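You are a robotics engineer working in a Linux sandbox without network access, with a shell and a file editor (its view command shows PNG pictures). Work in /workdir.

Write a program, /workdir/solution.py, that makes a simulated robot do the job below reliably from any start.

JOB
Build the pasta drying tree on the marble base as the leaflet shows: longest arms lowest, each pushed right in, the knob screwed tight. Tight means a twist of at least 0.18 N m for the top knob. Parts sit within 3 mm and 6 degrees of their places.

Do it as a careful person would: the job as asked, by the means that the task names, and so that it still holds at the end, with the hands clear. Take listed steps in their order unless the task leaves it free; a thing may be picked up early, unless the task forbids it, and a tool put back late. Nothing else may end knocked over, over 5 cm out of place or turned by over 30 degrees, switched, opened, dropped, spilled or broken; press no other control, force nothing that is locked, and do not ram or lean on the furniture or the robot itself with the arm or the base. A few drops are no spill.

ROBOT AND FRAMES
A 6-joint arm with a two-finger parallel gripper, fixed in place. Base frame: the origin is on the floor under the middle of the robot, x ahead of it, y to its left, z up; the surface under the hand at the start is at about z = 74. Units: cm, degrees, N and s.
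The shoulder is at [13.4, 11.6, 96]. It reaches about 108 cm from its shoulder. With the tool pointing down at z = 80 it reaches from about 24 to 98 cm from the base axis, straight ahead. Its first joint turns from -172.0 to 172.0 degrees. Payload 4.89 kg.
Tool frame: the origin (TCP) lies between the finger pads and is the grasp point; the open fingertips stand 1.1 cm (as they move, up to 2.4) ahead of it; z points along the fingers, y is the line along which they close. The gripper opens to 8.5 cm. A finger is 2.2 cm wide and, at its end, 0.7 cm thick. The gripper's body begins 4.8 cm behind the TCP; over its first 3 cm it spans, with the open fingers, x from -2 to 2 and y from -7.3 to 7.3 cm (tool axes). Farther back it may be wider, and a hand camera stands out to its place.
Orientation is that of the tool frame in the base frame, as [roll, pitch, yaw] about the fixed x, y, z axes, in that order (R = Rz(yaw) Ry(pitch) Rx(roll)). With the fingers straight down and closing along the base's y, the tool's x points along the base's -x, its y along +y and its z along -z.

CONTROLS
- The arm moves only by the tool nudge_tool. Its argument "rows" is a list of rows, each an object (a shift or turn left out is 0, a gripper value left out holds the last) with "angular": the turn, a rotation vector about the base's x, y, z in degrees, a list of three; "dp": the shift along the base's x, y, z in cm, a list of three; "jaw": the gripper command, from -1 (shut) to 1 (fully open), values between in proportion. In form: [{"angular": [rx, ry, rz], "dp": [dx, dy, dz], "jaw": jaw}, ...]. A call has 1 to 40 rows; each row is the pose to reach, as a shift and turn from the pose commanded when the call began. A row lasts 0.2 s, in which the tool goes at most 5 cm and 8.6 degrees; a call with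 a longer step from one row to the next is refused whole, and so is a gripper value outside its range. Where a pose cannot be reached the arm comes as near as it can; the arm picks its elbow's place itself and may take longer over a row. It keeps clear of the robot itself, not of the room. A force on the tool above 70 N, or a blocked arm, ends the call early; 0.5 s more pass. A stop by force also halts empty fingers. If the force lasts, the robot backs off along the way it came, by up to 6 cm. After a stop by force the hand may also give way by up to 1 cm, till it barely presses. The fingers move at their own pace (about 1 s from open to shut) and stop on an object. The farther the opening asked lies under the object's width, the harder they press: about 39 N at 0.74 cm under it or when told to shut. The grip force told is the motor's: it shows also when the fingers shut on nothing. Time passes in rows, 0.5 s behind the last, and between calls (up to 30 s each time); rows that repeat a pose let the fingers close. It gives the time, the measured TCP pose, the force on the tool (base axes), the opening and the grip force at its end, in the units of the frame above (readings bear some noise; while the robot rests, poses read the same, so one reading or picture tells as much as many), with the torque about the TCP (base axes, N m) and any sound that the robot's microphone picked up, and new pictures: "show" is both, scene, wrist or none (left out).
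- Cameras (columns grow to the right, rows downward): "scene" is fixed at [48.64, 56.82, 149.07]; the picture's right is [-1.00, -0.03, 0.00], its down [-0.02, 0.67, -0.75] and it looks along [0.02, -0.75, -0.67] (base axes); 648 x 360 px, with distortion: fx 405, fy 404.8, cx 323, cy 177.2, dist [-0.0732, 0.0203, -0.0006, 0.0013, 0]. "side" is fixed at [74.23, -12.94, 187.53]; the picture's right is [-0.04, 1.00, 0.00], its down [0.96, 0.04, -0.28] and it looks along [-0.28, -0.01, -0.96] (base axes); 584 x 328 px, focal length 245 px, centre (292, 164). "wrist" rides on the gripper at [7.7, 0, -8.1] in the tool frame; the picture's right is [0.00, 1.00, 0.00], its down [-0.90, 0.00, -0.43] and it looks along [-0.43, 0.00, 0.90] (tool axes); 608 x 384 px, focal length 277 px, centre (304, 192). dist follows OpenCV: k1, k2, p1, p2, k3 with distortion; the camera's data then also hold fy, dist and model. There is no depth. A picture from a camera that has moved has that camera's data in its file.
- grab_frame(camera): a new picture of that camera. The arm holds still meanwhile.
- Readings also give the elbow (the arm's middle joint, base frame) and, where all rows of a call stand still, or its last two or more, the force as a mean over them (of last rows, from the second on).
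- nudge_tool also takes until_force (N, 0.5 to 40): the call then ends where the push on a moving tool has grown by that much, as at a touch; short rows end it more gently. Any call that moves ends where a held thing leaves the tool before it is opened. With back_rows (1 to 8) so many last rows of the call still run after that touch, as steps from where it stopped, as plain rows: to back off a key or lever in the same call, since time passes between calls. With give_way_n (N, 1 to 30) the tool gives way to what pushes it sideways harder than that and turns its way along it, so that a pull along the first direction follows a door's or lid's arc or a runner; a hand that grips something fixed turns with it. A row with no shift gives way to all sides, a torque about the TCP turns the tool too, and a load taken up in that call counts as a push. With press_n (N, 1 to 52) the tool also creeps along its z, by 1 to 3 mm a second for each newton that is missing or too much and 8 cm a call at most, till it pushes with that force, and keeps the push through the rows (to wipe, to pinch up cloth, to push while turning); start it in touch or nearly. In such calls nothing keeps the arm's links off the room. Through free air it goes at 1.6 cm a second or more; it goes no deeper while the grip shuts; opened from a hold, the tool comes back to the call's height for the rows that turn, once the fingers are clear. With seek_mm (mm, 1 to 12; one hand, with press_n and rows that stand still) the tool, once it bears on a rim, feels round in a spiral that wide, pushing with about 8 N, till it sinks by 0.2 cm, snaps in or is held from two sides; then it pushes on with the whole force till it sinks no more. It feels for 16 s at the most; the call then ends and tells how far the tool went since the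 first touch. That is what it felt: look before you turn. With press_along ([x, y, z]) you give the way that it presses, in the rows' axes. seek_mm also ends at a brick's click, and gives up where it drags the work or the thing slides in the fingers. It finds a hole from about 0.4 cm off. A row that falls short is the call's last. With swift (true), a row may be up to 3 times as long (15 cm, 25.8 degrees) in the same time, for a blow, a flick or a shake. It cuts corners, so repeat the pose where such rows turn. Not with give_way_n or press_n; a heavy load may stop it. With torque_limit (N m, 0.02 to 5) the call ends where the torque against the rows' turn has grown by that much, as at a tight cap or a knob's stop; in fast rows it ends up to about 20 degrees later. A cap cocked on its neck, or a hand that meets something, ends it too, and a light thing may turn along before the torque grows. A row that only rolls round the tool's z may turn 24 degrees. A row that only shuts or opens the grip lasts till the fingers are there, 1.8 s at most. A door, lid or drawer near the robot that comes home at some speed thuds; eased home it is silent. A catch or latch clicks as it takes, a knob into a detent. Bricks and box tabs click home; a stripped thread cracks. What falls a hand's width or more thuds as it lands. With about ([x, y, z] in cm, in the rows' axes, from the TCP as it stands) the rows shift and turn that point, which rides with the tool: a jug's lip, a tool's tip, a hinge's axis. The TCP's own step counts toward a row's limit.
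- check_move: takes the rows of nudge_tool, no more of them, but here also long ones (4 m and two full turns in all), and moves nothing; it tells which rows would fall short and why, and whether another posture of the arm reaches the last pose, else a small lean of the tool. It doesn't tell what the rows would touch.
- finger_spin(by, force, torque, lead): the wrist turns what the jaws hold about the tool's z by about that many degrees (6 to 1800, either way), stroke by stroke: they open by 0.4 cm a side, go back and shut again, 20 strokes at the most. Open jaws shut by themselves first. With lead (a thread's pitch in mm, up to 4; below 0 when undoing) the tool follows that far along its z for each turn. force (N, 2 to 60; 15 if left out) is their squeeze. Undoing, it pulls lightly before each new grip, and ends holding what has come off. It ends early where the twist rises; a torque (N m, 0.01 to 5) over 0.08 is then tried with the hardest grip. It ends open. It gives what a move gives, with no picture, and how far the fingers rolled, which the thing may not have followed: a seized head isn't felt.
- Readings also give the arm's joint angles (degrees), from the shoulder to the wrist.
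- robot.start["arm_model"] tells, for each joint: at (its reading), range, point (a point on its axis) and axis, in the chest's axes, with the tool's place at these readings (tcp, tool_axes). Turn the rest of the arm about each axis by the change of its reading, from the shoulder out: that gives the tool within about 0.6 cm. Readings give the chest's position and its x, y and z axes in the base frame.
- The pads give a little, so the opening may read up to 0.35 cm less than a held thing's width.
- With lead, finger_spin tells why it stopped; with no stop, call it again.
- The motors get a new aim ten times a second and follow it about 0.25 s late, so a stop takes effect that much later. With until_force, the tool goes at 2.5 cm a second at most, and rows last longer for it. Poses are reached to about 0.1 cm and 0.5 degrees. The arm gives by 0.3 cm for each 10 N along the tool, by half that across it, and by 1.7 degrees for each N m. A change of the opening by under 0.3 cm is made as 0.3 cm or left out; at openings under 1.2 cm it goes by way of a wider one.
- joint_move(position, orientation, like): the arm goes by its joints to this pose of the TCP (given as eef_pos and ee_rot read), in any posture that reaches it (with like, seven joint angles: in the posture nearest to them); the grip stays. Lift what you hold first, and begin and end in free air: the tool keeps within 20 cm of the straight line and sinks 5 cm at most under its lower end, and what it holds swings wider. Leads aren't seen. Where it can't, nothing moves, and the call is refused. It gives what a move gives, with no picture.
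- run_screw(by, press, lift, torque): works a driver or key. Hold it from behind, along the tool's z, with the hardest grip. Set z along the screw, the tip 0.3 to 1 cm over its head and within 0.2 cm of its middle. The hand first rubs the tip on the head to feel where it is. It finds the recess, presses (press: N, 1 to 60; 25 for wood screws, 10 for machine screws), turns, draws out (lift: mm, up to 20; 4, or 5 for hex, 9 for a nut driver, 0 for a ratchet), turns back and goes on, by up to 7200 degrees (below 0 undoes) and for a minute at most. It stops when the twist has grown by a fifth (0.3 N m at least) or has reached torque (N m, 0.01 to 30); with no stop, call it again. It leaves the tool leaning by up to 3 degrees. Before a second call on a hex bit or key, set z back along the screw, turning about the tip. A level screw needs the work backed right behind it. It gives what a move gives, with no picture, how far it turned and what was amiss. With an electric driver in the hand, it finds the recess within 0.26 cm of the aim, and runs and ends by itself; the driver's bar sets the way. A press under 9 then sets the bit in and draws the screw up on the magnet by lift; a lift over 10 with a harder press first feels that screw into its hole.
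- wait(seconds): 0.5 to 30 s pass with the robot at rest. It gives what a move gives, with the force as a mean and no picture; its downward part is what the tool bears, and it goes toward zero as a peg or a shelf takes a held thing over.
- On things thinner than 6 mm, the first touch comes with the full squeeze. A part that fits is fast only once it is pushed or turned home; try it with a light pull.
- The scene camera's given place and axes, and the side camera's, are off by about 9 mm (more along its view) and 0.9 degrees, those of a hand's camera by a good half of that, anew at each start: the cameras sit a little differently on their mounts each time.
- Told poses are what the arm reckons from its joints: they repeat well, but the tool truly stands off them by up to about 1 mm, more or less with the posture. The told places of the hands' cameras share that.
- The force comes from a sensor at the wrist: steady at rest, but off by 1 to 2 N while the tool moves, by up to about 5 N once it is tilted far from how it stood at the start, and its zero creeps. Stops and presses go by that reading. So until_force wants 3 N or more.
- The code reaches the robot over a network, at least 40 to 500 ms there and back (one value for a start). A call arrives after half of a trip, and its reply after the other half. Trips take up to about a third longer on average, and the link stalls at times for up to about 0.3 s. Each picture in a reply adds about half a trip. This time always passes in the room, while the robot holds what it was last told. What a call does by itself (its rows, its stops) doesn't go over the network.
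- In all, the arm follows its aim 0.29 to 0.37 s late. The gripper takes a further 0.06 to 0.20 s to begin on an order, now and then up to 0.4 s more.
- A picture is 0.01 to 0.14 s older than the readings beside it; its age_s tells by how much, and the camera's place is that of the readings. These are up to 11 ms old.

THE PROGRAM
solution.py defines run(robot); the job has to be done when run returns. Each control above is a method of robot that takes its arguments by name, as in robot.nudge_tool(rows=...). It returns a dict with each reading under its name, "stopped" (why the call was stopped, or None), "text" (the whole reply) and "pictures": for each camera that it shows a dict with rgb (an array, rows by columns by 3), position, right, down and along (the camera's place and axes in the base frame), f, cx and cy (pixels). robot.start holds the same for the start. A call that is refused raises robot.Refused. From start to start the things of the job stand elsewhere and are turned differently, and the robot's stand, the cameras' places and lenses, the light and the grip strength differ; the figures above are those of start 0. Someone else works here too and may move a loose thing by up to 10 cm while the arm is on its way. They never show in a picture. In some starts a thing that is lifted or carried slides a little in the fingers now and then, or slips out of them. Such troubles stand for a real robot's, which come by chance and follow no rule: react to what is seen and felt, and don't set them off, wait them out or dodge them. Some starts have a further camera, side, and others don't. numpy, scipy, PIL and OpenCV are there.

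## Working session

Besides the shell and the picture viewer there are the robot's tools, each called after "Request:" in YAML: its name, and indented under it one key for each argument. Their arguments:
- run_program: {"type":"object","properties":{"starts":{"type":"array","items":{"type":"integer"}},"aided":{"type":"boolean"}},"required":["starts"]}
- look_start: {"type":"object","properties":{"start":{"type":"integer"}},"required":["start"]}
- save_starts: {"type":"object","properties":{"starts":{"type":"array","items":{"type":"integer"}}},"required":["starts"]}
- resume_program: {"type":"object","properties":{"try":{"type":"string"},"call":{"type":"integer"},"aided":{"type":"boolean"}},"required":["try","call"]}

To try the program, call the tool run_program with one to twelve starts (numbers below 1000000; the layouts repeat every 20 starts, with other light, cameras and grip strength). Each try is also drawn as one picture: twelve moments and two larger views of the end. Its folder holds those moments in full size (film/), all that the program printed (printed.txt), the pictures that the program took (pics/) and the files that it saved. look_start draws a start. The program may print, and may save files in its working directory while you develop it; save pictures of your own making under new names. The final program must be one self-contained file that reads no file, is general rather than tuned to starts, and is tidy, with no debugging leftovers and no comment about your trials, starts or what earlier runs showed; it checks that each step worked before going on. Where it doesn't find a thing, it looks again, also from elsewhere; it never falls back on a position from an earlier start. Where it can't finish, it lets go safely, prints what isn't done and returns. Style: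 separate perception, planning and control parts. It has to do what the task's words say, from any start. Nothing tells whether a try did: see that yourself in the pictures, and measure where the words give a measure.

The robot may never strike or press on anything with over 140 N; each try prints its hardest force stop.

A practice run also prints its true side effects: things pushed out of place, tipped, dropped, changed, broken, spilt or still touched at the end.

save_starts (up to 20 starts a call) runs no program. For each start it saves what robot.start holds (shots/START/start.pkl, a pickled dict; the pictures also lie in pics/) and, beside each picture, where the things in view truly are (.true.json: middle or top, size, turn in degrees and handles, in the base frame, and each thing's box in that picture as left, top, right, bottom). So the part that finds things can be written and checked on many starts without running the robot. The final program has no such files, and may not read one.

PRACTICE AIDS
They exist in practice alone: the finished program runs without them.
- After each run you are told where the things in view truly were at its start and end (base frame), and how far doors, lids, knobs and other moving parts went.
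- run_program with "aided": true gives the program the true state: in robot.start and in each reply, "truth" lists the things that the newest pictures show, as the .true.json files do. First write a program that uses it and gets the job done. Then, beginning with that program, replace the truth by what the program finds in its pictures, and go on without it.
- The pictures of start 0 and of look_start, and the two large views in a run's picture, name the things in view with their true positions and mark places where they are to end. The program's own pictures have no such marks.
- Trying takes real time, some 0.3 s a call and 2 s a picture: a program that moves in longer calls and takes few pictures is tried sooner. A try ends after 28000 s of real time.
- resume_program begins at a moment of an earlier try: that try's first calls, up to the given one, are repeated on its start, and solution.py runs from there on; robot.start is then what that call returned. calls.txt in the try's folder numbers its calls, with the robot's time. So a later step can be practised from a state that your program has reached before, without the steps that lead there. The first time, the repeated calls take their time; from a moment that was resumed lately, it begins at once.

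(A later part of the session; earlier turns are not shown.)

```bash
cd /workdir && python lc.py 026_start320 026_start322 026_start325 | grep -v "^[0-9]* [0-9]*s step [a-z ]*\( [HFPS][-0-9(][^ ]*\| [-0-9][^ ]*\|\.\| nan[^ ]*\)*$" | cut -c1-260
```

```text
== 026_start320
0 0s explore  19/19
109 253s step long arm !!118:injected
118 270s explore  15/15
135 303s step long arm H(0.00 0.01 0.05,0.0) F(0.05 -0.03 -0.07,-0.2|0.9 0.8). P-0.04 S0.22. PUSH0.00
161 367s step long arm !!161:no long arm was found within reach
161 367s explore  14/14
178 400s step long arm !!178:no long arm was found within reach
178 400s explore  14/14 L(0.5 0.1 0.0|1.0 1.0 nan) !!199:the long arm could not be picked up
199 466s explore  14/14
216 499s step long arm H(0.00 0.02 0.00,0.0) F(-0.03 -0.00 -0.03,-0.8|0.5 1.0). P-0.06 S0.21. PUSH0.00
355 807s step short sleeve !!362:injected F(0.01 -0.00 0.01,0.0|0.0 0.2) !!365:the short sleeve does not sit where it belongs
365 827s explore  6/7 6/7 7/7 RESCUE !!454:the short sleeve could not be picked up
454 1015s explore  7/7 RESCUE H(0.00 0.00 0.00,0.0)
482 1084s put_down 
487 1094s step short sleeve L(-0.1 -0.2 -1.1|nan 0.6 0.3) L(0.3 0.3 0.4|nan 1.0 1.0) H(0.02 -0.03 -0.08,-0.3) F(-0.02 0.01 -0.01,-0.0|0.9 0.8)
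541 1202s step short arm !!550:injected
550 1219s explore  5/5
567 1250s step short arm L(0.4 0.1 0.1|1.0 1.0 nan) H(0.00 0.01 -0.01,0.0) F(-0.02 0.03 -0.04,-0.3|0.9 1.0). P-0.02 S0.03
645 1417s step knob H(0.02 -0.02 0.00,-0.3). P-0.00 spin[1020 ] spin[900 ] spin[253 the twist at the wrist rose to the torque asked for]
663 1621s inspect  S0.12 S-0.00 S0.16 S0.02 S0.07 S0.09 S0.04 S0.03 S0.07 S0.02 S0.11 S-0.02
end 674 calls 1649s
== 026_start322
0 0s explore  19/19 H(0.07 -0.01 -0.01,0.1)
47 118s put_down  H(0.03 -0.01 -0.04,-0.0)
61 161s put_down 
105 273s step long arm !!115:injected
115 299s explore  16/17 16/17 16/17
211 522s step long arm !!211:no long arm was found within reach
211 522s explore  13/14 13/14 13/14
245 600s step long arm !!245:no long arm was found within reach
245 600s explore  13/14 13/14 13/14
279 705s step long arm !!279:no long arm was found within reach
279 705s explore  13/14 13/14 13/14 RESCUE H(-0.00 0.04 0.01,-0.0)
325 873s put_down 
330 883s step long arm L(-0.2 -1.3 -0.1|1.0 1.0 nan) H(0.00 0.01 -0.02,0.0) F(-0.01 0.03 -0.04,-0.7|0.9 1.0). P-0.06 S0.07
372 971s step dark hub H(0.01 -0.00 -0.05,0.0) SEEK F(0.00 0.02 -0.03,-0.3|0.7 0.9)
445 1141s step medium arm !!445:no medium arm was found within reach
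445 1141s explore  8/8
501 1275s step pale hub L(-0.2 -0.2 -0.0|nan 0.0 0.1) !!503:the pale hub is not where it was
503 1282s explore  6/6
543 1390s step short arm !!552:injected
552 1406s explore  4/5 4/5 5/5 RESCUE H(9.00 9.00 9.00,9.0) !!599:the short arm has swung round in the fingers
600 1542s put_down 
605 1556s explore  5/5
640 1630s step short arm L(-0.5 -0.2 -0.1|1.0 1.0 nan) H(0.00 -0.00 0.04,0.0) F(-0.01 -0.04 -0.10,-0.8|0.8 1.0). P-0.07 S0.02
696 1747s step knob H(-0.02 -0.02 0.00,-0.2). P-0.01 spin[980 ] spin[900 ] spin[279 the twist at the wrist rose to the torque asked for]
714 1945s inspect  S0.07 S0.01 S0.06 S0.04 S0.08 S0.04 S0.14 S0.02 S0.07 S0.03 S0.00 S0.08
end 725 calls 1973s
== 026_start325
0 0s explore  18/19 18/19 18/19 H(-0.01 0.02 -0.05,0.1)
58 168s put_down  H(0.00 -0.01 -0.03,0.0)
74 208s put_down 
79 218s step long sleeve L(-0.7 0.1 -0.0|nan 0.9 1.0) H(0.05 0.00 -0.04,0.0) F(-0.03 -0.01 -0.06,0.0|1.0 0.9)
182 476s step long arm !!191:injected
191 494s explore  12/14 12/14 14/14 H(0.00 -0.00 0.03,0.0)
235 625s put_down  H(0.00 -0.00 -0.02,0.0)
252 669s put_down 
284 738s step short sleeve H(0.10 0.02 -0.10,0.2) SEEK F(-0.01 -0.00 -0.02,-0.0|0.6 0.9)
395 1008s step short sleeve H(0.13 -0.01 -0.11,0.2) SEEK F(-0.06 -0.06 -0.11,-0.0|0.8 0.8)
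500 1258s step short arm L(-0.5 -0.2 -0.5|0.1 0.3 nan) !!504:the short arm is not where it was
504 1264s explore  1/2 1/2 2/2 norescue
540 1356s step short arm !!540:no short arm was found within reach
540 1356s explore  2/2 norescue
557 1419s step short arm !!557:no short arm was found within reach
557 1419s explore  1/2 1/2 1/2
591 1504s step short arm !!591:no short arm was found within reach
591 1504s explore  1/2 1/2 2/2 norescue
625 1609s step short arm !!625:no short arm was found within reach
end 628 calls 1646s
```

```bash
cd /workdir && ls && cat mk.sh && wc -l src/*.py
```

```text
dev
ed.py
env.py
fake.py
lc.py
lg.py
mk.sh
ortho.py
ortho2.py
pics
runs
shots
solution.py
src
src_019
src_024
start0
t.py
t10.py
t11.py
t12.py
t13.py
t14.py
t15.py
t16.py
t17.py
t18.py
t19.py
t2.py
t20.py
t21.py
t22.py
t23.py
t24.py
t25.py
t26.py
t27.py
t28.py
t29.py
t3.py
t30.py
t31.py
t32.py
t4.py
t5.py
t6.py
t7.py
t8.py
t9.py
t_kin.py
t_plan.py
tr.py
v
vw.py
#!/bin/bash
cd /workdir; if [ "$1" = final ]; then cat src/a*.py > solution.py; else cat src/a*.py dev/rec.py "$@" > solution.py; fi; python -m pyflakes solution.py 2>/dev/null; python -c "import ast;ast.parse(open('solution.py').read())"
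   125 src/a0_base.py
   129 src/a1_things.py
   111 src/a2_see.py
   274 src/a2b_fit.py
    57 src/a2bb_rod.py
   262 src/a2c_find.py
   166 src/a3_plan.py
   363 src/a3b_grasp.py
   158 src/a4_control.py
   512 src/a5_job.py
  2157 total
```

```bash
cd /workdir && cat src/a5_job.py
```

```text
# ======================================================================================
# The job
# ======================================================================================

class Scout:
    """Looks round with the hand camera and finds out where everything is."""

    def __init__(self, arm, scene_camera):
        self.arm = arm
        self.site = None
        self.rounds = 0
        self.home = shifted(arm.pose, max(TABLE + 40 - arm.pose[2, 3], 0) * UP)
        eye, sight = np.array(scene_camera["position"]), np.array(scene_camera["along"])
        middle = eye + sight * (TABLE - eye[2]) / sight[2]
        self.area = upright(middle, azimuth(middle - SHOULDER))  # the fixed camera is aimed at the table

    def airspace(self, height):
        """The room below this height over the table, where anything may stand."""
        ahead = self.area[:3, 0]
        return Solid(upright(SHOULDER * (1, 1, 0) + 140 * ahead, azimuth(ahead)), (100, 200, TABLE + height))

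    def overview(self, distance, height):
        """Pictures of the whole table, each time from other places. The arm stays above the height."""
        arm, views = self.arm, []
        self.rounds += 1
        arm.jaw = WIDEST
        known, high = self.site.solids() if self.site else [], [self.airspace(height)]
        tilts, yaws = np.arange(-20, 56, 5), np.arange(0, 360, 10)
        side = np.sign(place(inverse(self.area), arm.pose[:3, 3])[1])
        for i, along in enumerate((48, 36, 22, 8, -8, -22, -36, -48)):
            spot = place(self.area, (-8 if i % 2 else 14, side * along + 4 * (self.rounds % 3 - 1), 0))
            poses = viewpoints(spot, distance, yaws, tilts)
            twist = joints_for(poses)[:, 5] + 100 * side * np.sign(along)
            costs = np.abs(np.tile(tilts, len(yaws)) - 17) + 0.15 * np.abs(twist)
            goal = cheapest(poses, costs, arm.balls(), known + high)
            if goal is not None:
                arm.go(goal, known + high if views or not known else known)
                views.append(arm.look())
        return views

    def close_ups(self, shoulder):
        """Pictures of the top of the rod from all round."""
        arm, views = self.arm, []
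        for yaw in azimuth(SHOULDER - shoulder) + np.arange(135, -141, -55):
            goal = cheapest(viewpoints(shoulder, 10, [yaw], [-20], 110), [0], arm.balls(), [self.airspace(29)], -1.5)
            if goal is not None:
                arm.go(goal, [self.airspace(27)])
                views.append(arm.look())
        arm.move(shifted(arm.pose, 4 * UP))
        return views

    def round_the_tree(self):
        """Pictures of the tree from several sides."""
        arm, site, views = self.arm, self.site, []
        arm.jaw = WIDEST
        middle = place(site.rod, -9 * UP)
        turns, tilts = np.arange(-20, 21, 10), np.arange(20, 61, 10)
        costs = np.abs(box_corners(turns, tilts) - (0, 50)).sum(1)
        for yaw in azimuth(middle - SHOULDER) + np.array([-120, -40, 40, 120]):
            goal = cheapest(viewpoints(middle, 32, yaw + turns, tilts), costs, arm.balls(), site.solids(), 2.9)
            if goal is not None:
                arm.go(goal, site.solids())
                views.append(arm.look())
        return views

    def calibrate(self, views):
        """Learns the camera's place and colour cast, until the site is known."""
        if not self.site:
            greys = [warmth(view.smooth[60:230:4, 200:400:4]) for view in views[:8]]
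            self.arm.hand_camera.cast, self.arm.hand_camera.error = float(np.median(greys)), calibrate(views)

    def find_rod(self, marble, views):
        """The rod's frame, or None, from a rough pose of the marble. Adds the pictures that it takes to the views."""
        site = self.site
        if site and marble_has_stayed(site, views):
            return site.rod
        if marble is None:
            return None
        if site and PALE_HUB not in site.to_do():  # the top hub hides the rod
            return shifted(site.rod, (fit_marble(marble, views).pose - site.marble.pose)[:3, 3] * (1, 1, 0))
        close = self.close_ups(fit_marble(marble, views).pose[:3, 3] + ROD_SHOULDER * UP)
        views += close
        self.calibrate(views)
        middle = fit_marble(marble, views).pose[:2, 3]
        guess = upright((*middle, TABLE + MARBLE.length / 2 + ROD_SHOULDER), azimuth(site.rod[:3, 0]) if site else 0)
        return fit_rod(guess, close, 0.5, range(-45, 45, 5))

    def find_site(self, views):
        """Finds the table, the leaflet and the rod."""
        top = TopView(list(views), self.area, (60, 85))
        leaflet, rod = find_leaflet(top), self.find_rod(find_marble(top), views)
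        if rod is None or leaflet is None and not self.site:
            raise Trouble("the marble base with its rod, or the leaflet, was not found")
        if not self.site:
            self.site = Site(find_table(top), leaflet, rod)
            self.area = shifted(self.site.table.frame, self.site.table.half[2] * UP)
        self.site.rod, self.site.leaflet = rod, self.site.leaflet if leaflet is None else leaflet

    def take_stock(self, views, thorough):
        """Finds the racks and the loose parts, if thorough also fallen ones. Returns whether all parts are there."""
        site, kinds = self.site, self.site.to_do()
        top = TopView(views, self.area, np.add(site.table.half[:2], 4), site.screens())
        allowed = top.within(Solid(self.area, site.table.half), -1.0)
        site.loose = find_parts(top, kinds, allowed, site.loose)
        if thorough:
            site.loose = find_fallen(top, kinds, allowed, site.loose)
        site.racks = find_racks(top, site.loose, allowed)
        return len(site.loose) == len(kinds)

    def explore(self):
        """Finds everything anew, with a second, closer round of pictures if a part is missing."""
        if not self.rounds:
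            self.arm.move(self.home)
        views = self.overview(50, 29)
        self.calibrate(views)
        self.find_site(views)
        if not self.take_stock(views, thorough=False):
            self.take_stock(views + self.overview(36, 13), thorough=True)


class Builder:
    """Builds the tree step by step."""

    PATIENCE = 8  # setbacks in a row, without a part built in between
    TIGHT = 0.26  # N m
    WINDING = 1500  # the degrees that the knob needs at least to come down on the stack
    # Where a hole is felt for, round by round: above and beside a measured socket, and in rings round the stud.
    SOCKET_SPOTS = ([(0.07, 0), (0.23, 0), (-0.1, 0), (0.07, 0.17), (0.07, -0.17), (-0.27, 0)],
                    [(0.07, 0), (0.39, 0), (0.23, 0.16), (0.23, -0.16), (-0.12, 0.16), (-0.12, -0.16), (0.55, 0),
                     (0.39, 0.16), (0.39, -0.16), (-0.44, 0), (0.7, 0)])
    STUD_SPOTS = [[(0, 0), *(radius * heading(np.arange(0, 360, step))[:, :2])]
                  for radius, step in ((0.15, 60), (0.3, 30))]

    def __init__(self, robot):
        self.arm = Arm(robot)
        self.scout = Scout(self.arm, robot.start["pictures"]["scene"])
        self.wound, self.tight = 0.0, False  # how far the knob has been turned, and whether it is tight
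        self.doubtful = []  # built arms that could be neither seen nor felt to be right in

    @property
    def site(self):
        return self.scout.site

    def go(self, goal):
        self.arm.go(goal, self.site.solids())

    def look_from(self, tools):
        views = []
        for tool in tools:
            self.go(tool)
            views.append(self.arm.look())
        return views

    # ---- Taking and leaving parts ----

    def locate(self, part, hover):
        """The present pose of a loose part; one that lies or has fallen is also looked at from the side."""
        arm, site = self.arm, self.site
        arm.jaw = jaw_gap(part.kind)
        asides = np.array([hover @ pose((0, side, -1)) for side in (5, -5)])
        aside = cheapest(asides, -asides[:, 2, 3], hand_balls(arm.jaw), site.solids())
        views = self.look_from([hover] if aside is None or part.stands and not part.has_fallen else [aside, hover])
        found = fit_resting(part, views, site.screens(), (10, 6, 4, 2, 2), askew=len(views) > 1)
        if found.outer < 0.6 or not looks_right(Part(part.kind, found.pose), views, site.screens()):
            site.loose.remove(part)
            raise Trouble(f"the {part.kind.name} is not where it was")
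        return found.pose

    def close_on(self, part, tool):
        """Comes in from the pose where the part was looked at, and grips it."""
        arm = self.arm
        arm.move(backed(tool, HOVER / 2))
        if arm.feel(tool, 0.5, 7):
            if offset(tool, arm.pose)[2] < -0.3:
                arm.move(backed(tool, HOVER))
                raise Trouble(f"the fingers met something on their way to the {part.kind.name}")
            arm.move(backed(arm.pose, 0.1))
        arm.grip(part)

    def take(self, plan, replan):
        """Looks at the part from close by, grips it and lifts it. Returns the plan that it came to."""
        arm, part = self.arm, plan.part
        for _ in range(6):
            seen = self.locate(part, backed(plan.pick @ plan.grip, HOVER))
            change, had_fallen = offset(part.pose, seen), part.has_fallen
            plan.pick, part.pose = seen @ inverse(part.pose) @ plan.pick, seen
            if (np.linalg.norm(change[:3]) > 0.8 or np.linalg.norm(change[3:]) > 4 or part.has_fallen > had_fallen
                    or not passable(pick_path(plan.pick @ plan.grip), part.kind, self.site.solids(part))):
                plan = replan(part)
                if plan is None:
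                    break
                continue
            try:
                self.close_on(Part(part.kind, plan.pick), plan.pick @ plan.grip)
                arm.move(shifted(arm.pose, 2 * UP), shifted(arm.pose, LIFT * UP), step=1.5)
            except Slipped:
                continue
            self.site.loose.remove(part)
            return plan
        raise Trouble(f"the {part.kind.name} could not be picked up")

    def measure_held(self, views):
        held = self.arm.held
        seen = fit_held(held.kind, held.pose, views)
        if seen is None:
            raise Trouble(f"the {held.kind.name} has swung round in the fingers")
        held.pose = seen

    def check_room(self, path, solids):
        if not passable(path, self.arm.held.kind, solids):
            raise Trouble(f"there is no room with the {self.arm.held.kind.name} as it sits in the hand")

    def put_down(self, spot):
        """Lowers the held part onto a spot below it, and lets go where it comes to rest."""
        arm, kind = self.arm, self.arm.held.kind
        spot = min(like_poses(kind, spot, 3), key=lambda each: np.linalg.norm(offset(arm.load, each)[3:]))
        rest = arm.tool_for(spot)
        self.check_room(pick_path(rest), self.site.solids())
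        arm.move(shifted(rest, (arm.pose - rest)[2, 3] * UP))
        if not arm.feel(shifted(rest, 1.2 * UP), 0.5, 7):
            arm.feel(shifted(rest, -0.1 * UP), 0.12, 4)
        self.site.loose.append(Part(kind, spot))
        arm.release(kind)

    def put_away(self):
        """Leaves whatever is in the hand on a free spot of the table. It comes from high up, as it may dangle."""
        arm = self.arm
        for spot in places_to_leave(self.site, arm.held, arm.pose) if arm.held else ():
            with suppress(Trouble):
                self.go(shifted(arm.tool_for(spot), (LIFT + arm.held.kind.length) * UP))
                self.put_down(spot)
            if not arm.held:
                return
        if arm.held:
            raise Trouble(f"no place was found for the {arm.held.kind.name}")

    def bring_within_reach(self):
        """Moves the parts that could not be taken straight to their seats when their turn comes."""
        site, arm = self.site, self.arm
        for _ in range(8):
            for part, planner in moves_ahead(site, arm.pose):
                plan = planner(part)
                if plan:
                    spot = self.take(plan, planner).put
                    self.measure_held(self.look_from([shifted(arm.tool_for(spot), LIFT * UP)]))
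                    self.put_down(spot)
                    break
            else:
                return

    def find_hole(self, aim, axes, depth, spots):
        """Feels for a hole with the held part: at these spots, and close round any where it begins to go in.

        The axes' z is the way in. Returns what the part lacks to the aim once it is in, else None."""
        def tool(spot, gap):
            return arm.tool_for(shifted(aim, axes @ (*spot, -gap)))

        arm, spots, gap, least = self.arm, list(spots), depth + 1.0, depth - 0.15
        while spots:
            spot = spots.pop(0)
            arm.move(tool(spot, gap))
            touched = arm.feel(tool(spot, -0.8), 0.1, 3)
            lack = (aim - arm.load)[:3, 3] @ axes[:, 2]
            if touched and lack < depth / 2:
                return lack
            gap = max(lack, depth) + 0.4
            arm.move(tool(spot, gap), step=0.5)
            if not touched:
                break
            if lack < least:
                spots[:0], least = spot + 0.1 * heading([0, 180, 90, 270])[:, :2], lack - 0.1
        arm.move(tool((0, 0), depth + STAND_OFF))
        return None

    # ---- Sleeves, hubs and the knob. A seat is a pose in the rod's frame. ----

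    def height_over(self, seat):
        return (self.arm.load - self.site.rod @ seat)[2, 3]

    def over_stud(self, seat):
        """Measures the rod and the held part against each other, and sets the part over the stud."""
        site, arm = self.site, self.arm
        views = self.look_from(rod_lookouts(site.rod, arm.tool_for(site.rod @ seat)))
        self.measure_held(views)
        rod = fit_rod(site.rod, views, 0.5, held=arm.held.solid(0.1))
        if rod is None:
            raise Trouble("the rod is not where it was")
        site.rod = rod
        self.check_room(put_path(arm.held.kind, rod, rod @ seat, inverse(arm.held.pose)), site.solids())
        above = arm.tool_for(entry(arm.held.kind, rod, rod @ seat, STAND_OFF))
        arm.move(climb(arm.pose, above), above, above)

    def onto_rod(self, seat):
        """Lowers the held sleeve or hub until it is past the rod's shoulder; it feels round if it has to."""
        arm = self.arm
        for _ in range(3):
            self.over_stud(seat)
            start = arm.pose
            deep = shifted(start, -(STAND_OFF + STUD.length + 0.75) * UP)
            if arm.feel(shifted(deep, -0.6 * UP), 0.1, 4) and arm.pose[2, 3] > deep[2, 3]:
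                arm.seek(12)
            if arm.pose[2, 3] < deep[2, 3] + 0.15:
                return
            arm.move(shifted(arm.pose, (start[2, 3] + 1.0 - arm.pose[2, 3]) * UP), step=0.5)
        raise Trouble(f"the {arm.held.kind.name} does not go onto the rod")

    def slide_down(self, seat):
        """Lowers the held sleeve or hub down the rod. Returns whether it is felt to land at its seat."""
        arm = self.arm
        self.onto_rod(seat)
        if self.height_over(seat) > 0.8:
            arm.feel(shifted(arm.pose, (0.6 - self.height_over(seat)) * UP), 0.5, 22)
        landed = arm.feel(shifted(arm.pose, (-0.7 - self.height_over(seat)) * UP), 0.1, 10)
        return landed and abs(self.height_over(seat)) < 0.3

    def thread(self, seat):
        """Builds in the held sleeve or hub."""
        site, arm, kind = self.site, self.arm, self.arm.held.kind
        lookout = backed(arm.tool_for(site.rod @ seat), HOVER)
        try:
            felt = self.slide_down(seat)
            arm.release(kind)
        except Slipped:  # it may have slid home by itself
            felt = False
            arm.set_jaw(jaw_gap(kind))
        found = fit_on_rod(site, Part(kind, seat), self.look_from([lookout]))
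        change = offset(site.rod @ seat, found.pose)
        seen = found.outer > 0.4 and abs(change[2]) < 0.3
        if not (felt or seen):
            raise Trouble(f"the {kind.name} does not sit where it belongs")
        site.built.append(Part(kind, seat @ upright(0, seen * change[5])))

    def set_knob(self, seat):
        """Sets the held knob on the stud, and keeps hold of it."""
        site = self.site
        for spots in self.STUD_SPOTS:
            self.over_stud(seat)
            aim = entry(KNOB, site.rod, site.rod @ seat, -KNOB_MOUTH)
            if self.find_hole(aim, leaning(0, 0), KNOB_MOUTH, spots) is not None:
                site.built.append(Part(KNOB, seat))
                self.wound = 0.0
                return
        raise Trouble("the knob does not go onto the stud")

    def return_to_knob(self, knob):
        site, arm = self.site, self.arm
        tool = shifted(site.rod @ knob.pose @ grip_at(KNOB, 0), 0.3 * UP)
        arm.jaw = jaw_gap(KNOB)
        self.go(backed(tool, HOVER))
        self.close_on(site.in_room(knob), tool)

    def wind(self):
        """Screws the knob down. If it binds too soon, its thread has caught askew: it is undone and begun again."""
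        arm = self.arm
        try:
            for _ in range(8):
                rolled, binds = arm.spin(1800, self.TIGHT)
                self.wound += rolled
                self.tight = binds and self.wound > self.WINDING
                if self.tight:
                    return
                if binds:
                    self.wound = max(self.wound - arm.spin(-self.wound - 90, 1.0)[0], 0.0)
            raise Trouble("the knob does not get tight")
        finally:
            arm.release(KNOB)

    def tighten(self):
        """Tightens the knob that sits on the stud; one that has come off counts as loose again."""
        knob, = self.site.built_in("knob")
        try:
            if not self.arm.held:
                self.return_to_knob(knob)
            self.wind()
        except Slipped:
            self.site.built.remove(knob)
            raise

    # ---- Arms ----

    def measure_socket(self, seat):
        """Measures the held arm and the hub. Returns the seat as it is seen, at the height that the stack gives it."""
        site, arm, kind = self.site, self.arm, self.arm.held.kind
        hub, views = site.hub_for(kind), self.look_from(socket_lookouts(site, site.rod @ seat, arm.held))
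        self.measure_held(views)
        found = fit_hub(site, hub, views, [Part(kind, view.tool @ arm.held.pose).solid(0.1) for view in views])
        if found.outer > 0.5:
            return levelled(inverse(site.rod) @ found.pose @ inverse(hub.pose) @ seat, seat[2, 3])
        if marble_has_stayed(site, views):
            return seat
        raise Trouble(f"the {hub.kind.name} is not where it was")

    def push_in(self, seat):
        """Sets the held arm into its socket."""
        site, arm, kind = self.site, self.arm, self.arm.held.kind
        for spots in self.SOCKET_SPOTS:
            part = Part(kind, self.measure_socket(seat))
            aim = site.rod @ part.pose
            self.check_room(put_path(kind, site.rod, aim, inverse(arm.held.pose)), site.solids())
            self.go(arm.tool_for(entry(kind, site.rod, aim, STAND_OFF)))
            lack = self.find_hole(aim, lying(0, azimuth(aim[:3, 2]))[:3, :3], SOCKET_DEPTH, spots)
            if lack is not None:
                site.built.append(part)
                arm.release(kind)
                self.push_home(part, [arm.look()], felt=-0.25 < lack < 0.12)
                return
        raise Trouble(f"the {kind.name} does not go into its socket")

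    def seen_lack(self, part, views):
        """What a built arm lacks to its seat in these pictures, or None if it isn't seen. Notes the way it points."""
        site = self.site
        found = fit_in_socket(site, part, views)
        if not found.support[FLANK] > 0.4:
            return None
        ends = [place(frame, -part.kind.length / 2 * UP) for frame in (inverse(site.rod) @ found.pose, part.pose)]
        part.pose = upright(0, azimuth(ends[0]) - azimuth(ends[1])) @ part.pose
        return -offset(site.rod @ part.pose, found.pose)[2]

    def push_on(self, part, grip, lack):
        """Takes hold of a built arm, lifts it level so that it cannot bind, and pushes. Returns how far it went."""
        site, arm, kind = self.site, self.arm, part.kind
        seat = site.rod @ part.pose
        hanging = sagging(kind, seat, lack)
        arm.jaw = REGRIP_GAP
        self.go(backed(hanging @ grip, HOVER))
        try:
            self.close_on(Part(kind, hanging), hanging @ grip)
        except Slipped:
            site.built.remove(part)
            raise Trouble(f"the {kind.name} is not in its socket") from None
        try:
            arm.move(arm.tool_for(backed(seat, lack + 0.1)), step=0.2)
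            arm.feel(arm.tool_for(backed(seat, -1.0)), 0.1, 3)
            return lack + offset(seat, arm.load)[2]
        finally:
            arm.release(kind)

    def push_home(self, part, views, felt=True):
        """Returns whether a built arm is right in. It is pushed on until it is seen so, or goes no farther."""
        for _ in range(3):
            lack = self.seen_lack(part, views)
            if felt and lack is not None and lack < 0.2:
                return True
            grip = plan_regrip(self.site, part)
            if grip is None:
                break
            if self.push_on(part, grip, np.clip(lack or 0, 0, 1.2)) < 0.15:
                return True
            views, felt = [self.arm.look()], True
        return False

    def inspect(self):
        """Looks the finished tree over."""
        self.doubtful = self.site.built_in("arm")
        views = self.scout.round_the_tree()
        self.doubtful = [part for part in self.doubtful if not self.push_home(part, views)]

    # ---- The whole ----

    def step(self, kind):
        """Fetches a part of this kind and builds it in."""
        site, arm = self.site, self.arm
        parts = next_choice(site, kind)
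        plan = parts and plan_part(site, parts, arm.pose)
        if not plan:
            raise Trouble(f"no {kind.name} was found within reach")
        plan = self.take(plan, lambda seen: plan_part(site, [seen], arm.pose))
        build_in = self.push_in if kind in ARMS else self.set_knob if kind is KNOB else self.thread
        build_in(inverse(site.rod) @ plan.put)

    def to_do(self):
        return self.site.to_do() if self.site else LEAFLET_STEPS

    def carry_on(self):
        """Looks round, and does all that is left to do."""
        self.put_away()
        self.scout.explore()
        self.bring_within_reach()
        while self.to_do():
            self.step(self.to_do()[0])
        if not self.tight:
            self.tighten()
        self.inspect()

    def build(self):
        setbacks = []
        while setbacks.count(len(self.to_do())) < self.PATIENCE:
            try:
                self.carry_on()
                break
            except (Trouble, ValueError) as trouble:
                print(f"Setback: {trouble}.")
                setbacks.append(len(self.to_do()))
        if self.site:
            with suppress(Trouble):
                self.put_away()
            with suppress(Trouble):
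                self.go(self.scout.home)

    def left_undone(self):
        return ([f"a {kind.name} is not built in" for kind in self.to_do()]
                + [f"a {part.kind.name} may not be right in" for part in self.doubtful]
                + ["the knob is not tight"] * (not self.tight))


def run(robot):
    builder = Builder(robot)
    builder.build()
    undone = builder.left_undone()
    print("Not done: " + "; ".join(undone) + "." if undone else "The tree is built and its knob is tight.")
```

```bash
cd /workdir && cat src/a0_base.py src/a1_things.py src/a2_see.py
```

```text
"""Builds the pasta drying tree on its marble base.

The hand camera surveys the table. Then, in the leaflet's order, each part is looked at again,
gripped, measured in the hand against the rod or its socket, and put in under a force limit.
Sections: geometry, things, perception, planning, control, job. Units: cm, degrees, N.
"""
from collections import namedtuple
from contextlib import suppress
from dataclasses import dataclass
from functools import cached_property, partial
from itertools import islice, product

import cv2
import numpy as np
from scipy.optimize import least_squares
from scipy.spatial.transform import Rotation


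class Trouble(Exception):
    """A step did not work."""


class Slipped(Trouble):
    """The hand has lost its part."""


# ======================================================================================
# Geometry. A pose is a 4 x 4 matrix.
# ======================================================================================

UP = np.array([0.0, 0.0, 1.0])


def unit(v):
    return np.asarray(v, float) / np.linalg.norm(v, axis=-1, keepdims=True)


def dot(a, b):
    return np.sum(a * b, -1)


def heading(degrees):
    """The level unit vector with this azimuth."""
    a = np.radians(degrees)
    return np.stack([np.cos(a), np.sin(a), np.zeros_like(a)], -1)


def azimuth(v):
    return np.degrees(np.arctan2(v[1], v[0]))


def wrap(angle, period=360.0):
    return (angle + period / 2) % period - period / 2


def turn(*vector):
    """The rotation matrix of a rotation vector."""
    return Rotation.from_rotvec(vector, degrees=True).as_matrix()


def turn_vector(matrix):
    return Rotation.from_matrix(matrix).as_rotvec(degrees=True)


def pose(position=(0, 0, 0), rotation=np.eye(3)):
    result = np.eye(4)
    result[:3, :3], result[:3, 3] = rotation, position
    return result


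def inverse(frame):
    return pose(-frame[:3, :3].T @ frame[:3, 3], frame[:3, :3].T)


def place(frame, points):
    """Points given in the frame, in the frame's parent."""
    return np.asarray(points) @ frame[:3, :3].T + frame[:3, 3]


def shifted(frame, shift):
    return pose(frame[:3, 3] + shift, frame[:3, :3])


def backed(frame, distance):
    """The frame drawn back along its own z."""
    return frame @ pose(-distance * UP)


def nudged(frame, change):
    """The frame shifted by change[:3] and turned by change[3:], both in its own axes."""
    return frame @ pose(change[:3], turn(*change[3:]))


def offset(frame, other):
    """The change that nudges the frame onto the other."""
    step = inverse(frame) @ other
    return np.r_[step[:3, 3], turn_vector(step[:3, :3])]


def upright(position, yaw=0.0):
    return pose(position, turn(0, 0, yaw))


def lying(position, yaw):
    """A frame whose z is level at this azimuth and whose x points up."""
    return pose(position, np.c_[UP, np.cross(heading(yaw), UP), heading(yaw)])


def swung(frame, axis, height):
    """The frame moved to this height, with its z swung onto an axis that is close to it."""
    return pose((*frame[:2, 3], height), turn(*np.degrees(np.cross(frame[:3, 2], unit(axis)))) @ frame[:3, :3])


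def levelled(frame, height):
    return swung(frame, frame[:3, 2] * (1, 1, 0), height)


def leaning(yaw, tilt):
    """Tool axes with the camera side toward yaw and the fingers tilted that way from straight down."""
    return turn(0, 0, yaw) @ np.diag([1.0, -1.0, -1.0]) @ turn(0, tilt, 0)


def box_corners(*spans):
    return np.array(list(product(*spans)), float)


# ======================================================================================
# Things: the robot's hand and the parts of the kit.
# ======================================================================================

TABLE, TABLE_DEPTH, TABLE_WIDTH = 74.0, 55.0, 120.0
WIDEST = 8.53
CAMERA_MOUNT = pose([7.69, 0.0, -8.11], turn(0, -25.5, 0) @ turn(0, 0, 90))


def fingertip(opening):
    """How far the fingertips stand ahead of the TCP."""
    return 1.1 + np.sqrt(5.7 ** 2 - (opening / 2 - 0.6) ** 2) - 4.37


@dataclass(frozen=True, eq=False)
class Kind:
    """A turned shape about the z axis, with its origin in its middle."""
    name: str
    family: str
    profile: np.ndarray  # (radius, z) from bottom to top
    dark: bool = False

    @property
    def length(self):
        return 2 * self.profile[-1, 1]

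    @property
    def radius(self):
        return self.profile[:, 0].max()

    @property
    def slender(self):
        return self.length > 5 * self.radius

    @property
    def sockets(self):
        """The azimuths of a hub's sockets; the faces of its square bore lie at 0, 90, ..."""
        return [yaw + 45 * self.dark for yaw in range(0, 360, 90) if self.family == "hub"]


def mirrored(length, *end):
    """The profile of a shape with two like ends, each given as (radius, distance from the end)."""
    half = np.array(end) - (0, length / 2)
    return np.r_[half, half[::-1] * (1, -1)]


SLEEVE_END = (1.5, 0), (1.5, 0.5), (1.2, 1.4)
LONG_SLEEVE = Kind("long sleeve", "sleeve", mirrored(10.0, *SLEEVE_END))
SHORT_SLEEVE = Kind("short sleeve", "sleeve", mirrored(3.6, *SLEEVE_END))
PALE_HUB = Kind("pale hub", "hub", mirrored(2.4, (2.65, 0), (2.8, 0.15)))
DARK_HUB = Kind("dark hub", "hub", PALE_HUB.profile, dark=True)
ARMS = LONG_ARM, MEDIUM_ARM, SHORT_ARM = [Kind(f"{size} arm", "arm", mirrored(length, (0.35, 0), (0.5, 0.15)))
                                          for size, length in (("long", 16.0), ("medium", 13.0), ("short", 10.0))]
KNOB = Kind("knob", "knob", np.array([(1.15, -2.02), (1.15, -0.57), (1.7, 0.03), (1.7, 0.93), (1.18, 1.53),
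                                      (0.05, 2.02)]), dark=True)
STUD = Kind("stud", "base", np.array([(0.3, -0.69), (0.3, 0.5), (0.25, 0.62), (0.15, 0.69)]))
MARBLE = Kind("marble base", "base", mirrored(2.4, (8.3, 0), (8.5, 0.2)))

LEAFLET_STEPS = ([LONG_SLEEVE, PALE_HUB] + [LONG_ARM] * 4 + [SHORT_SLEEVE, DARK_HUB] + [MEDIUM_ARM] * 4
                 + [SHORT_SLEEVE, PALE_HUB] + [SHORT_ARM] * 4 + [KNOB])

SQUARE_BORE, ROUND_BORE, SOCKET_WIDTH, SOCKET_DEPTH = 0.86, 1.2, 1.05, 2.0
KNOB_MOUTH = 0.69  # how deep the stud goes into the knob before the thread takes
DROOP = 3.0  # of an arm in its socket
ROD_WIDTH, THREAD_PITCH = 0.8, 1.0  # the pitch in mm
ROD_SHOULDER = 25.5  # above the middle of the marble
RACK_HEIGHT = 2.09  # of an arm's axis above the table
LEAFLET_WIDTH, LEAFLET_HEIGHT, LEAFLET_DEPTH = 42.0, 26.7, 13.0


@dataclass
class Solid:
    """A box (three half sizes) or a cylinder along z (radius and half length)."""
    frame: np.ndarray
    half: tuple

    def distance(self, points):
        local = np.abs((points - self.frame[:3, 3]) @ self.frame[:3, :3])
        if len(self.half) == 2:
            local = np.stack([np.hypot(local[..., 0], local[..., 1]), local[..., 2]], -1)
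        over = local - self.half
        return np.linalg.norm(np.maximum(over, 0), axis=-1) + np.minimum(over.max(-1), 0)

    def hides(self, points, eye):
        """Which points lie in or behind the solid, as seen from the eye."""
        start, way = place(inverse(self.frame), eye), (points - eye) @ self.frame[:3, :3] + 1e-9
        half = np.array(self.half)[[-len(self.half), 1 if len(self.half) == 3 else 0, -1]]
        one, other = (half - start) / way, (-half - start) / way
        enters, leaves = np.minimum(one, other).max(-1), np.maximum(one, other).min(-1)
        if len(self.half) == 2:
            square = dot(way[..., :2], way[..., :2])
            middle = -(way[..., :2] @ start[:2]) / square
            root = np.sqrt(np.maximum(middle ** 2 - (start[:2] @ start[:2] - half[0] ** 2) / square, 0))
            enters, leaves = np.maximum(enters, middle - root), np.minimum(leaves, middle + root)
        return np.maximum(enters, 0) < np.minimum(leaves, 1)


@dataclass(eq=False)
class Part:
    kind: Kind
    pose: np.ndarray

    @property
    def centre(self):
        return self.pose[:3, 3]

    @property
    def stands(self):
        return abs(self.pose[2, 2]) > 0.997

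    @property
    def has_fallen(self):
        """Whether it rests otherwise than it was laid out."""
        if self.kind in ARMS:
            return abs(self.centre[2] - TABLE - RACK_HEIGHT) > 0.15
        return abs(self.centre[2] - TABLE - self.kind.length / 2) > 0.4 or not self.stands

    def solid(self, margin=0.0):
        return Solid(self.pose, (self.kind.radius + margin, self.kind.length / 2 + margin))


def leaflet_solids(frame, margin):
    """The leaning sheet and the prop behind it; the frame lies mid on its lower edge, x toward the prop."""
    lean = np.degrees(np.arctan2(LEAFLET_DEPTH, LEAFLET_HEIGHT))
    sheet = frame @ pose([LEAFLET_DEPTH / 2, 0, LEAFLET_HEIGHT / 2], turn(0, lean, 0))
    half = np.array([0.2, LEAFLET_WIDTH / 2, np.hypot(LEAFLET_DEPTH, LEAFLET_HEIGHT) / 2])
    return [Solid(sheet, half + margin), Solid(sheet @ pose([6, 0, -3]), half + (6, 0, -3) + margin),
            Solid(frame @ pose([10, 0, 0]), half * (0, 1, 0) + (10, 0, 0.5) + margin)]

# ======================================================================================
# Perception
# ======================================================================================

@dataclass
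class HandCamera:
    """What is learnt about the hand camera while the job runs."""
    error: tuple = (0.0,) * 6  # its true place against the told one, in its own axes
    cast: float = 0.0  # the warmth that grey has in its pictures


def ramp(value, low, high):
    return np.clip((value - low) / (high - low), 0, 1)


def warmth(rgb):
    return np.log((rgb[..., 0] + 8.0) / (rgb[..., 2] + 8.0))


def brightness(rgb):
    return np.log(rgb[..., 1] + 8.0)


class View:
    """One picture from the hand camera."""

    def __init__(self, picture, hand_camera, opening):
        self.rgb = np.asarray(picture["rgb"])
        axes = np.c_[picture["right"], picture["down"], picture["along"]]
        self.told = pose(picture["position"], Rotation.from_matrix(axes).as_matrix())
        self.smooth = cv2.GaussianBlur(np.float32(self.rgb), (0, 0), 0.6)
        self.tool = self.told @ inverse(CAMERA_MOUNT)
        self.focal, self.centre = picture["f"], np.array([picture["cx"], picture["cy"]])
        self.hand_camera, self.opening = hand_camera, opening

    @property
    def camera(self):
        return nudged(self.told, self.hand_camera.error)

    @cached_property
    def edge_energy(self):
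        """The products of the picture's slopes, xx, xy and yy, blurred so that a thin line counts as one edge."""
        dx, dy = (cv2.Sobel(self.smooth, -1, *order, scale=1 / 8) for order in ((1, 0), (0, 1)))
        return cv2.GaussianBlur(np.dstack([dot(dx, dx), dot(dx, dy), dot(dy, dy)]), (0, 0), 0.8)

    @cached_property
    def edge_ways(self):
        """Which way the edges run, as the cosine and sine of twice their angle; shorter if faint, 0 on the hand."""
        xx, xy, yy = np.moveaxis(cv2.GaussianBlur(self.edge_energy, (0, 0), 0.8), -1, 0)
        return np.dstack([yy - xx, -2 * xy]) / (xx + yy + 40)[..., None] * ~self.hand_mask(4)[..., None]

    def project(self, points):
        local = place(inverse(self.camera), points)
        return self.centre + self.focal * local[..., :2] / np.maximum(local[..., 2:], 0.5)

    def colours(self, pixels):
        """The colours at a two-dimensional array of pixels."""
        return cv2.remap(self.smooth, np.float32(pixels), None, cv2.INTER_LINEAR, borderMode=cv2.BORDER_REPLICATE)

    def shows(self, pixels, margin=4):
        """Which pixels lie inside the picture."""
        return np.all((pixels > margin) & (pixels < np.array(self.rgb.shape[1::-1]) - margin - 1), -1)

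    def rays(self, pixels):
        """Lines of sight in the camera's own axes."""
        return unit(np.c_[(pixels - self.centre) / self.focal, np.ones(len(pixels))])

    def hand_mask(self, margin):
        """The pixels that the gripper covers, and those within the margin of them."""
        mask = np.zeros(self.rgb.shape[:2], np.uint8)
        gap, tip = self.opening / 2, fingertip(self.opening)
        pad = np.r_[box_corners((-1.1, 1.1), (gap, gap + 0.75), [tip]),
                    box_corners((-1.1, 1.1), (gap, gap + 1.3), (tip - 0.65, tip - 3.8))]
        link = np.r_[box_corners((-1.9, 1.9), (gap - 0.3, gap + 2.2), [tip - 3.9]),
                     box_corners((-1.9, 1.9), (0, 7.3), [-6.0])]
        for piece, side in product((pad, link), (1, -1)):
            outline = cv2.convexHull(self.project(place(self.tool, piece * (1, side, 1))).astype(np.int32))
            cv2.fillConvexPoly(mask, outline, 1)
        return cv2.dilate(mask, np.ones((2 * margin + 1,) * 2, np.uint8)) > 0


def calibrate(views):
    """The mount error that best makes the lines of sight to matching spots meet."""
    sift, matcher = cv2.SIFT_create(1200, contrastThreshold=0.02, enable_precise_upscale=True), cv2.BFMatcher()
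    spots = []
    for view in views:
        keys, looks = sift.detectAndCompute(cv2.cvtColor(view.rgb, cv2.COLOR_RGB2GRAY), np.uint8(~view.hand_mask(25)))
        spots.append((view.rays(np.array([key.pt for key in keys]).reshape(-1, 2)), looks))
    pairs = np.array([(i, j, *spots[i][0][best.queryIdx], *spots[j][0][best.trainIdx])
                      for i in range(len(views)) for j in range(i) if min(len(spots[i][0]), len(spots[j][0])) > 1
                      for best, second in matcher.knnMatch(spots[i][1], spots[j][1], 2)
                      if best.distance < 0.7 * second.distance])
    told = np.array([view.told for view in views])

    def misses(error, chosen):
        cameras = told @ nudged(np.eye(4), error)
        one, other = cameras[chosen[:, 0].astype(int)], cameras[chosen[:, 1].astype(int)]
        ray = np.einsum("nij,nj->ni", one[:, :3, :3], chosen[:, 2:5])
        other_ray = np.einsum("nij,nj->ni", other[:, :3, :3], chosen[:, 5:8])
        baseline = (one - other)[:, :3, 3]
        normal, other_normal = np.cross(baseline, ray), np.cross(baseline, other_ray)
        spread = np.sqrt(dot(normal, normal) + dot(other_normal, other_normal)) + 1e-9
        return views[0].focal * dot(normal, other_ray) / spread

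    error = np.zeros(6)
    for gate in (15.0, 4.0, 1.5):
        chosen = pairs[np.abs(misses(error, pairs)) < gate]
        error = least_squares(lambda e: np.r_[misses(e, chosen), np.tile(e / 8, 100)], error,
                              loss="cauchy", f_scale=gate / 4).x
    return error
```

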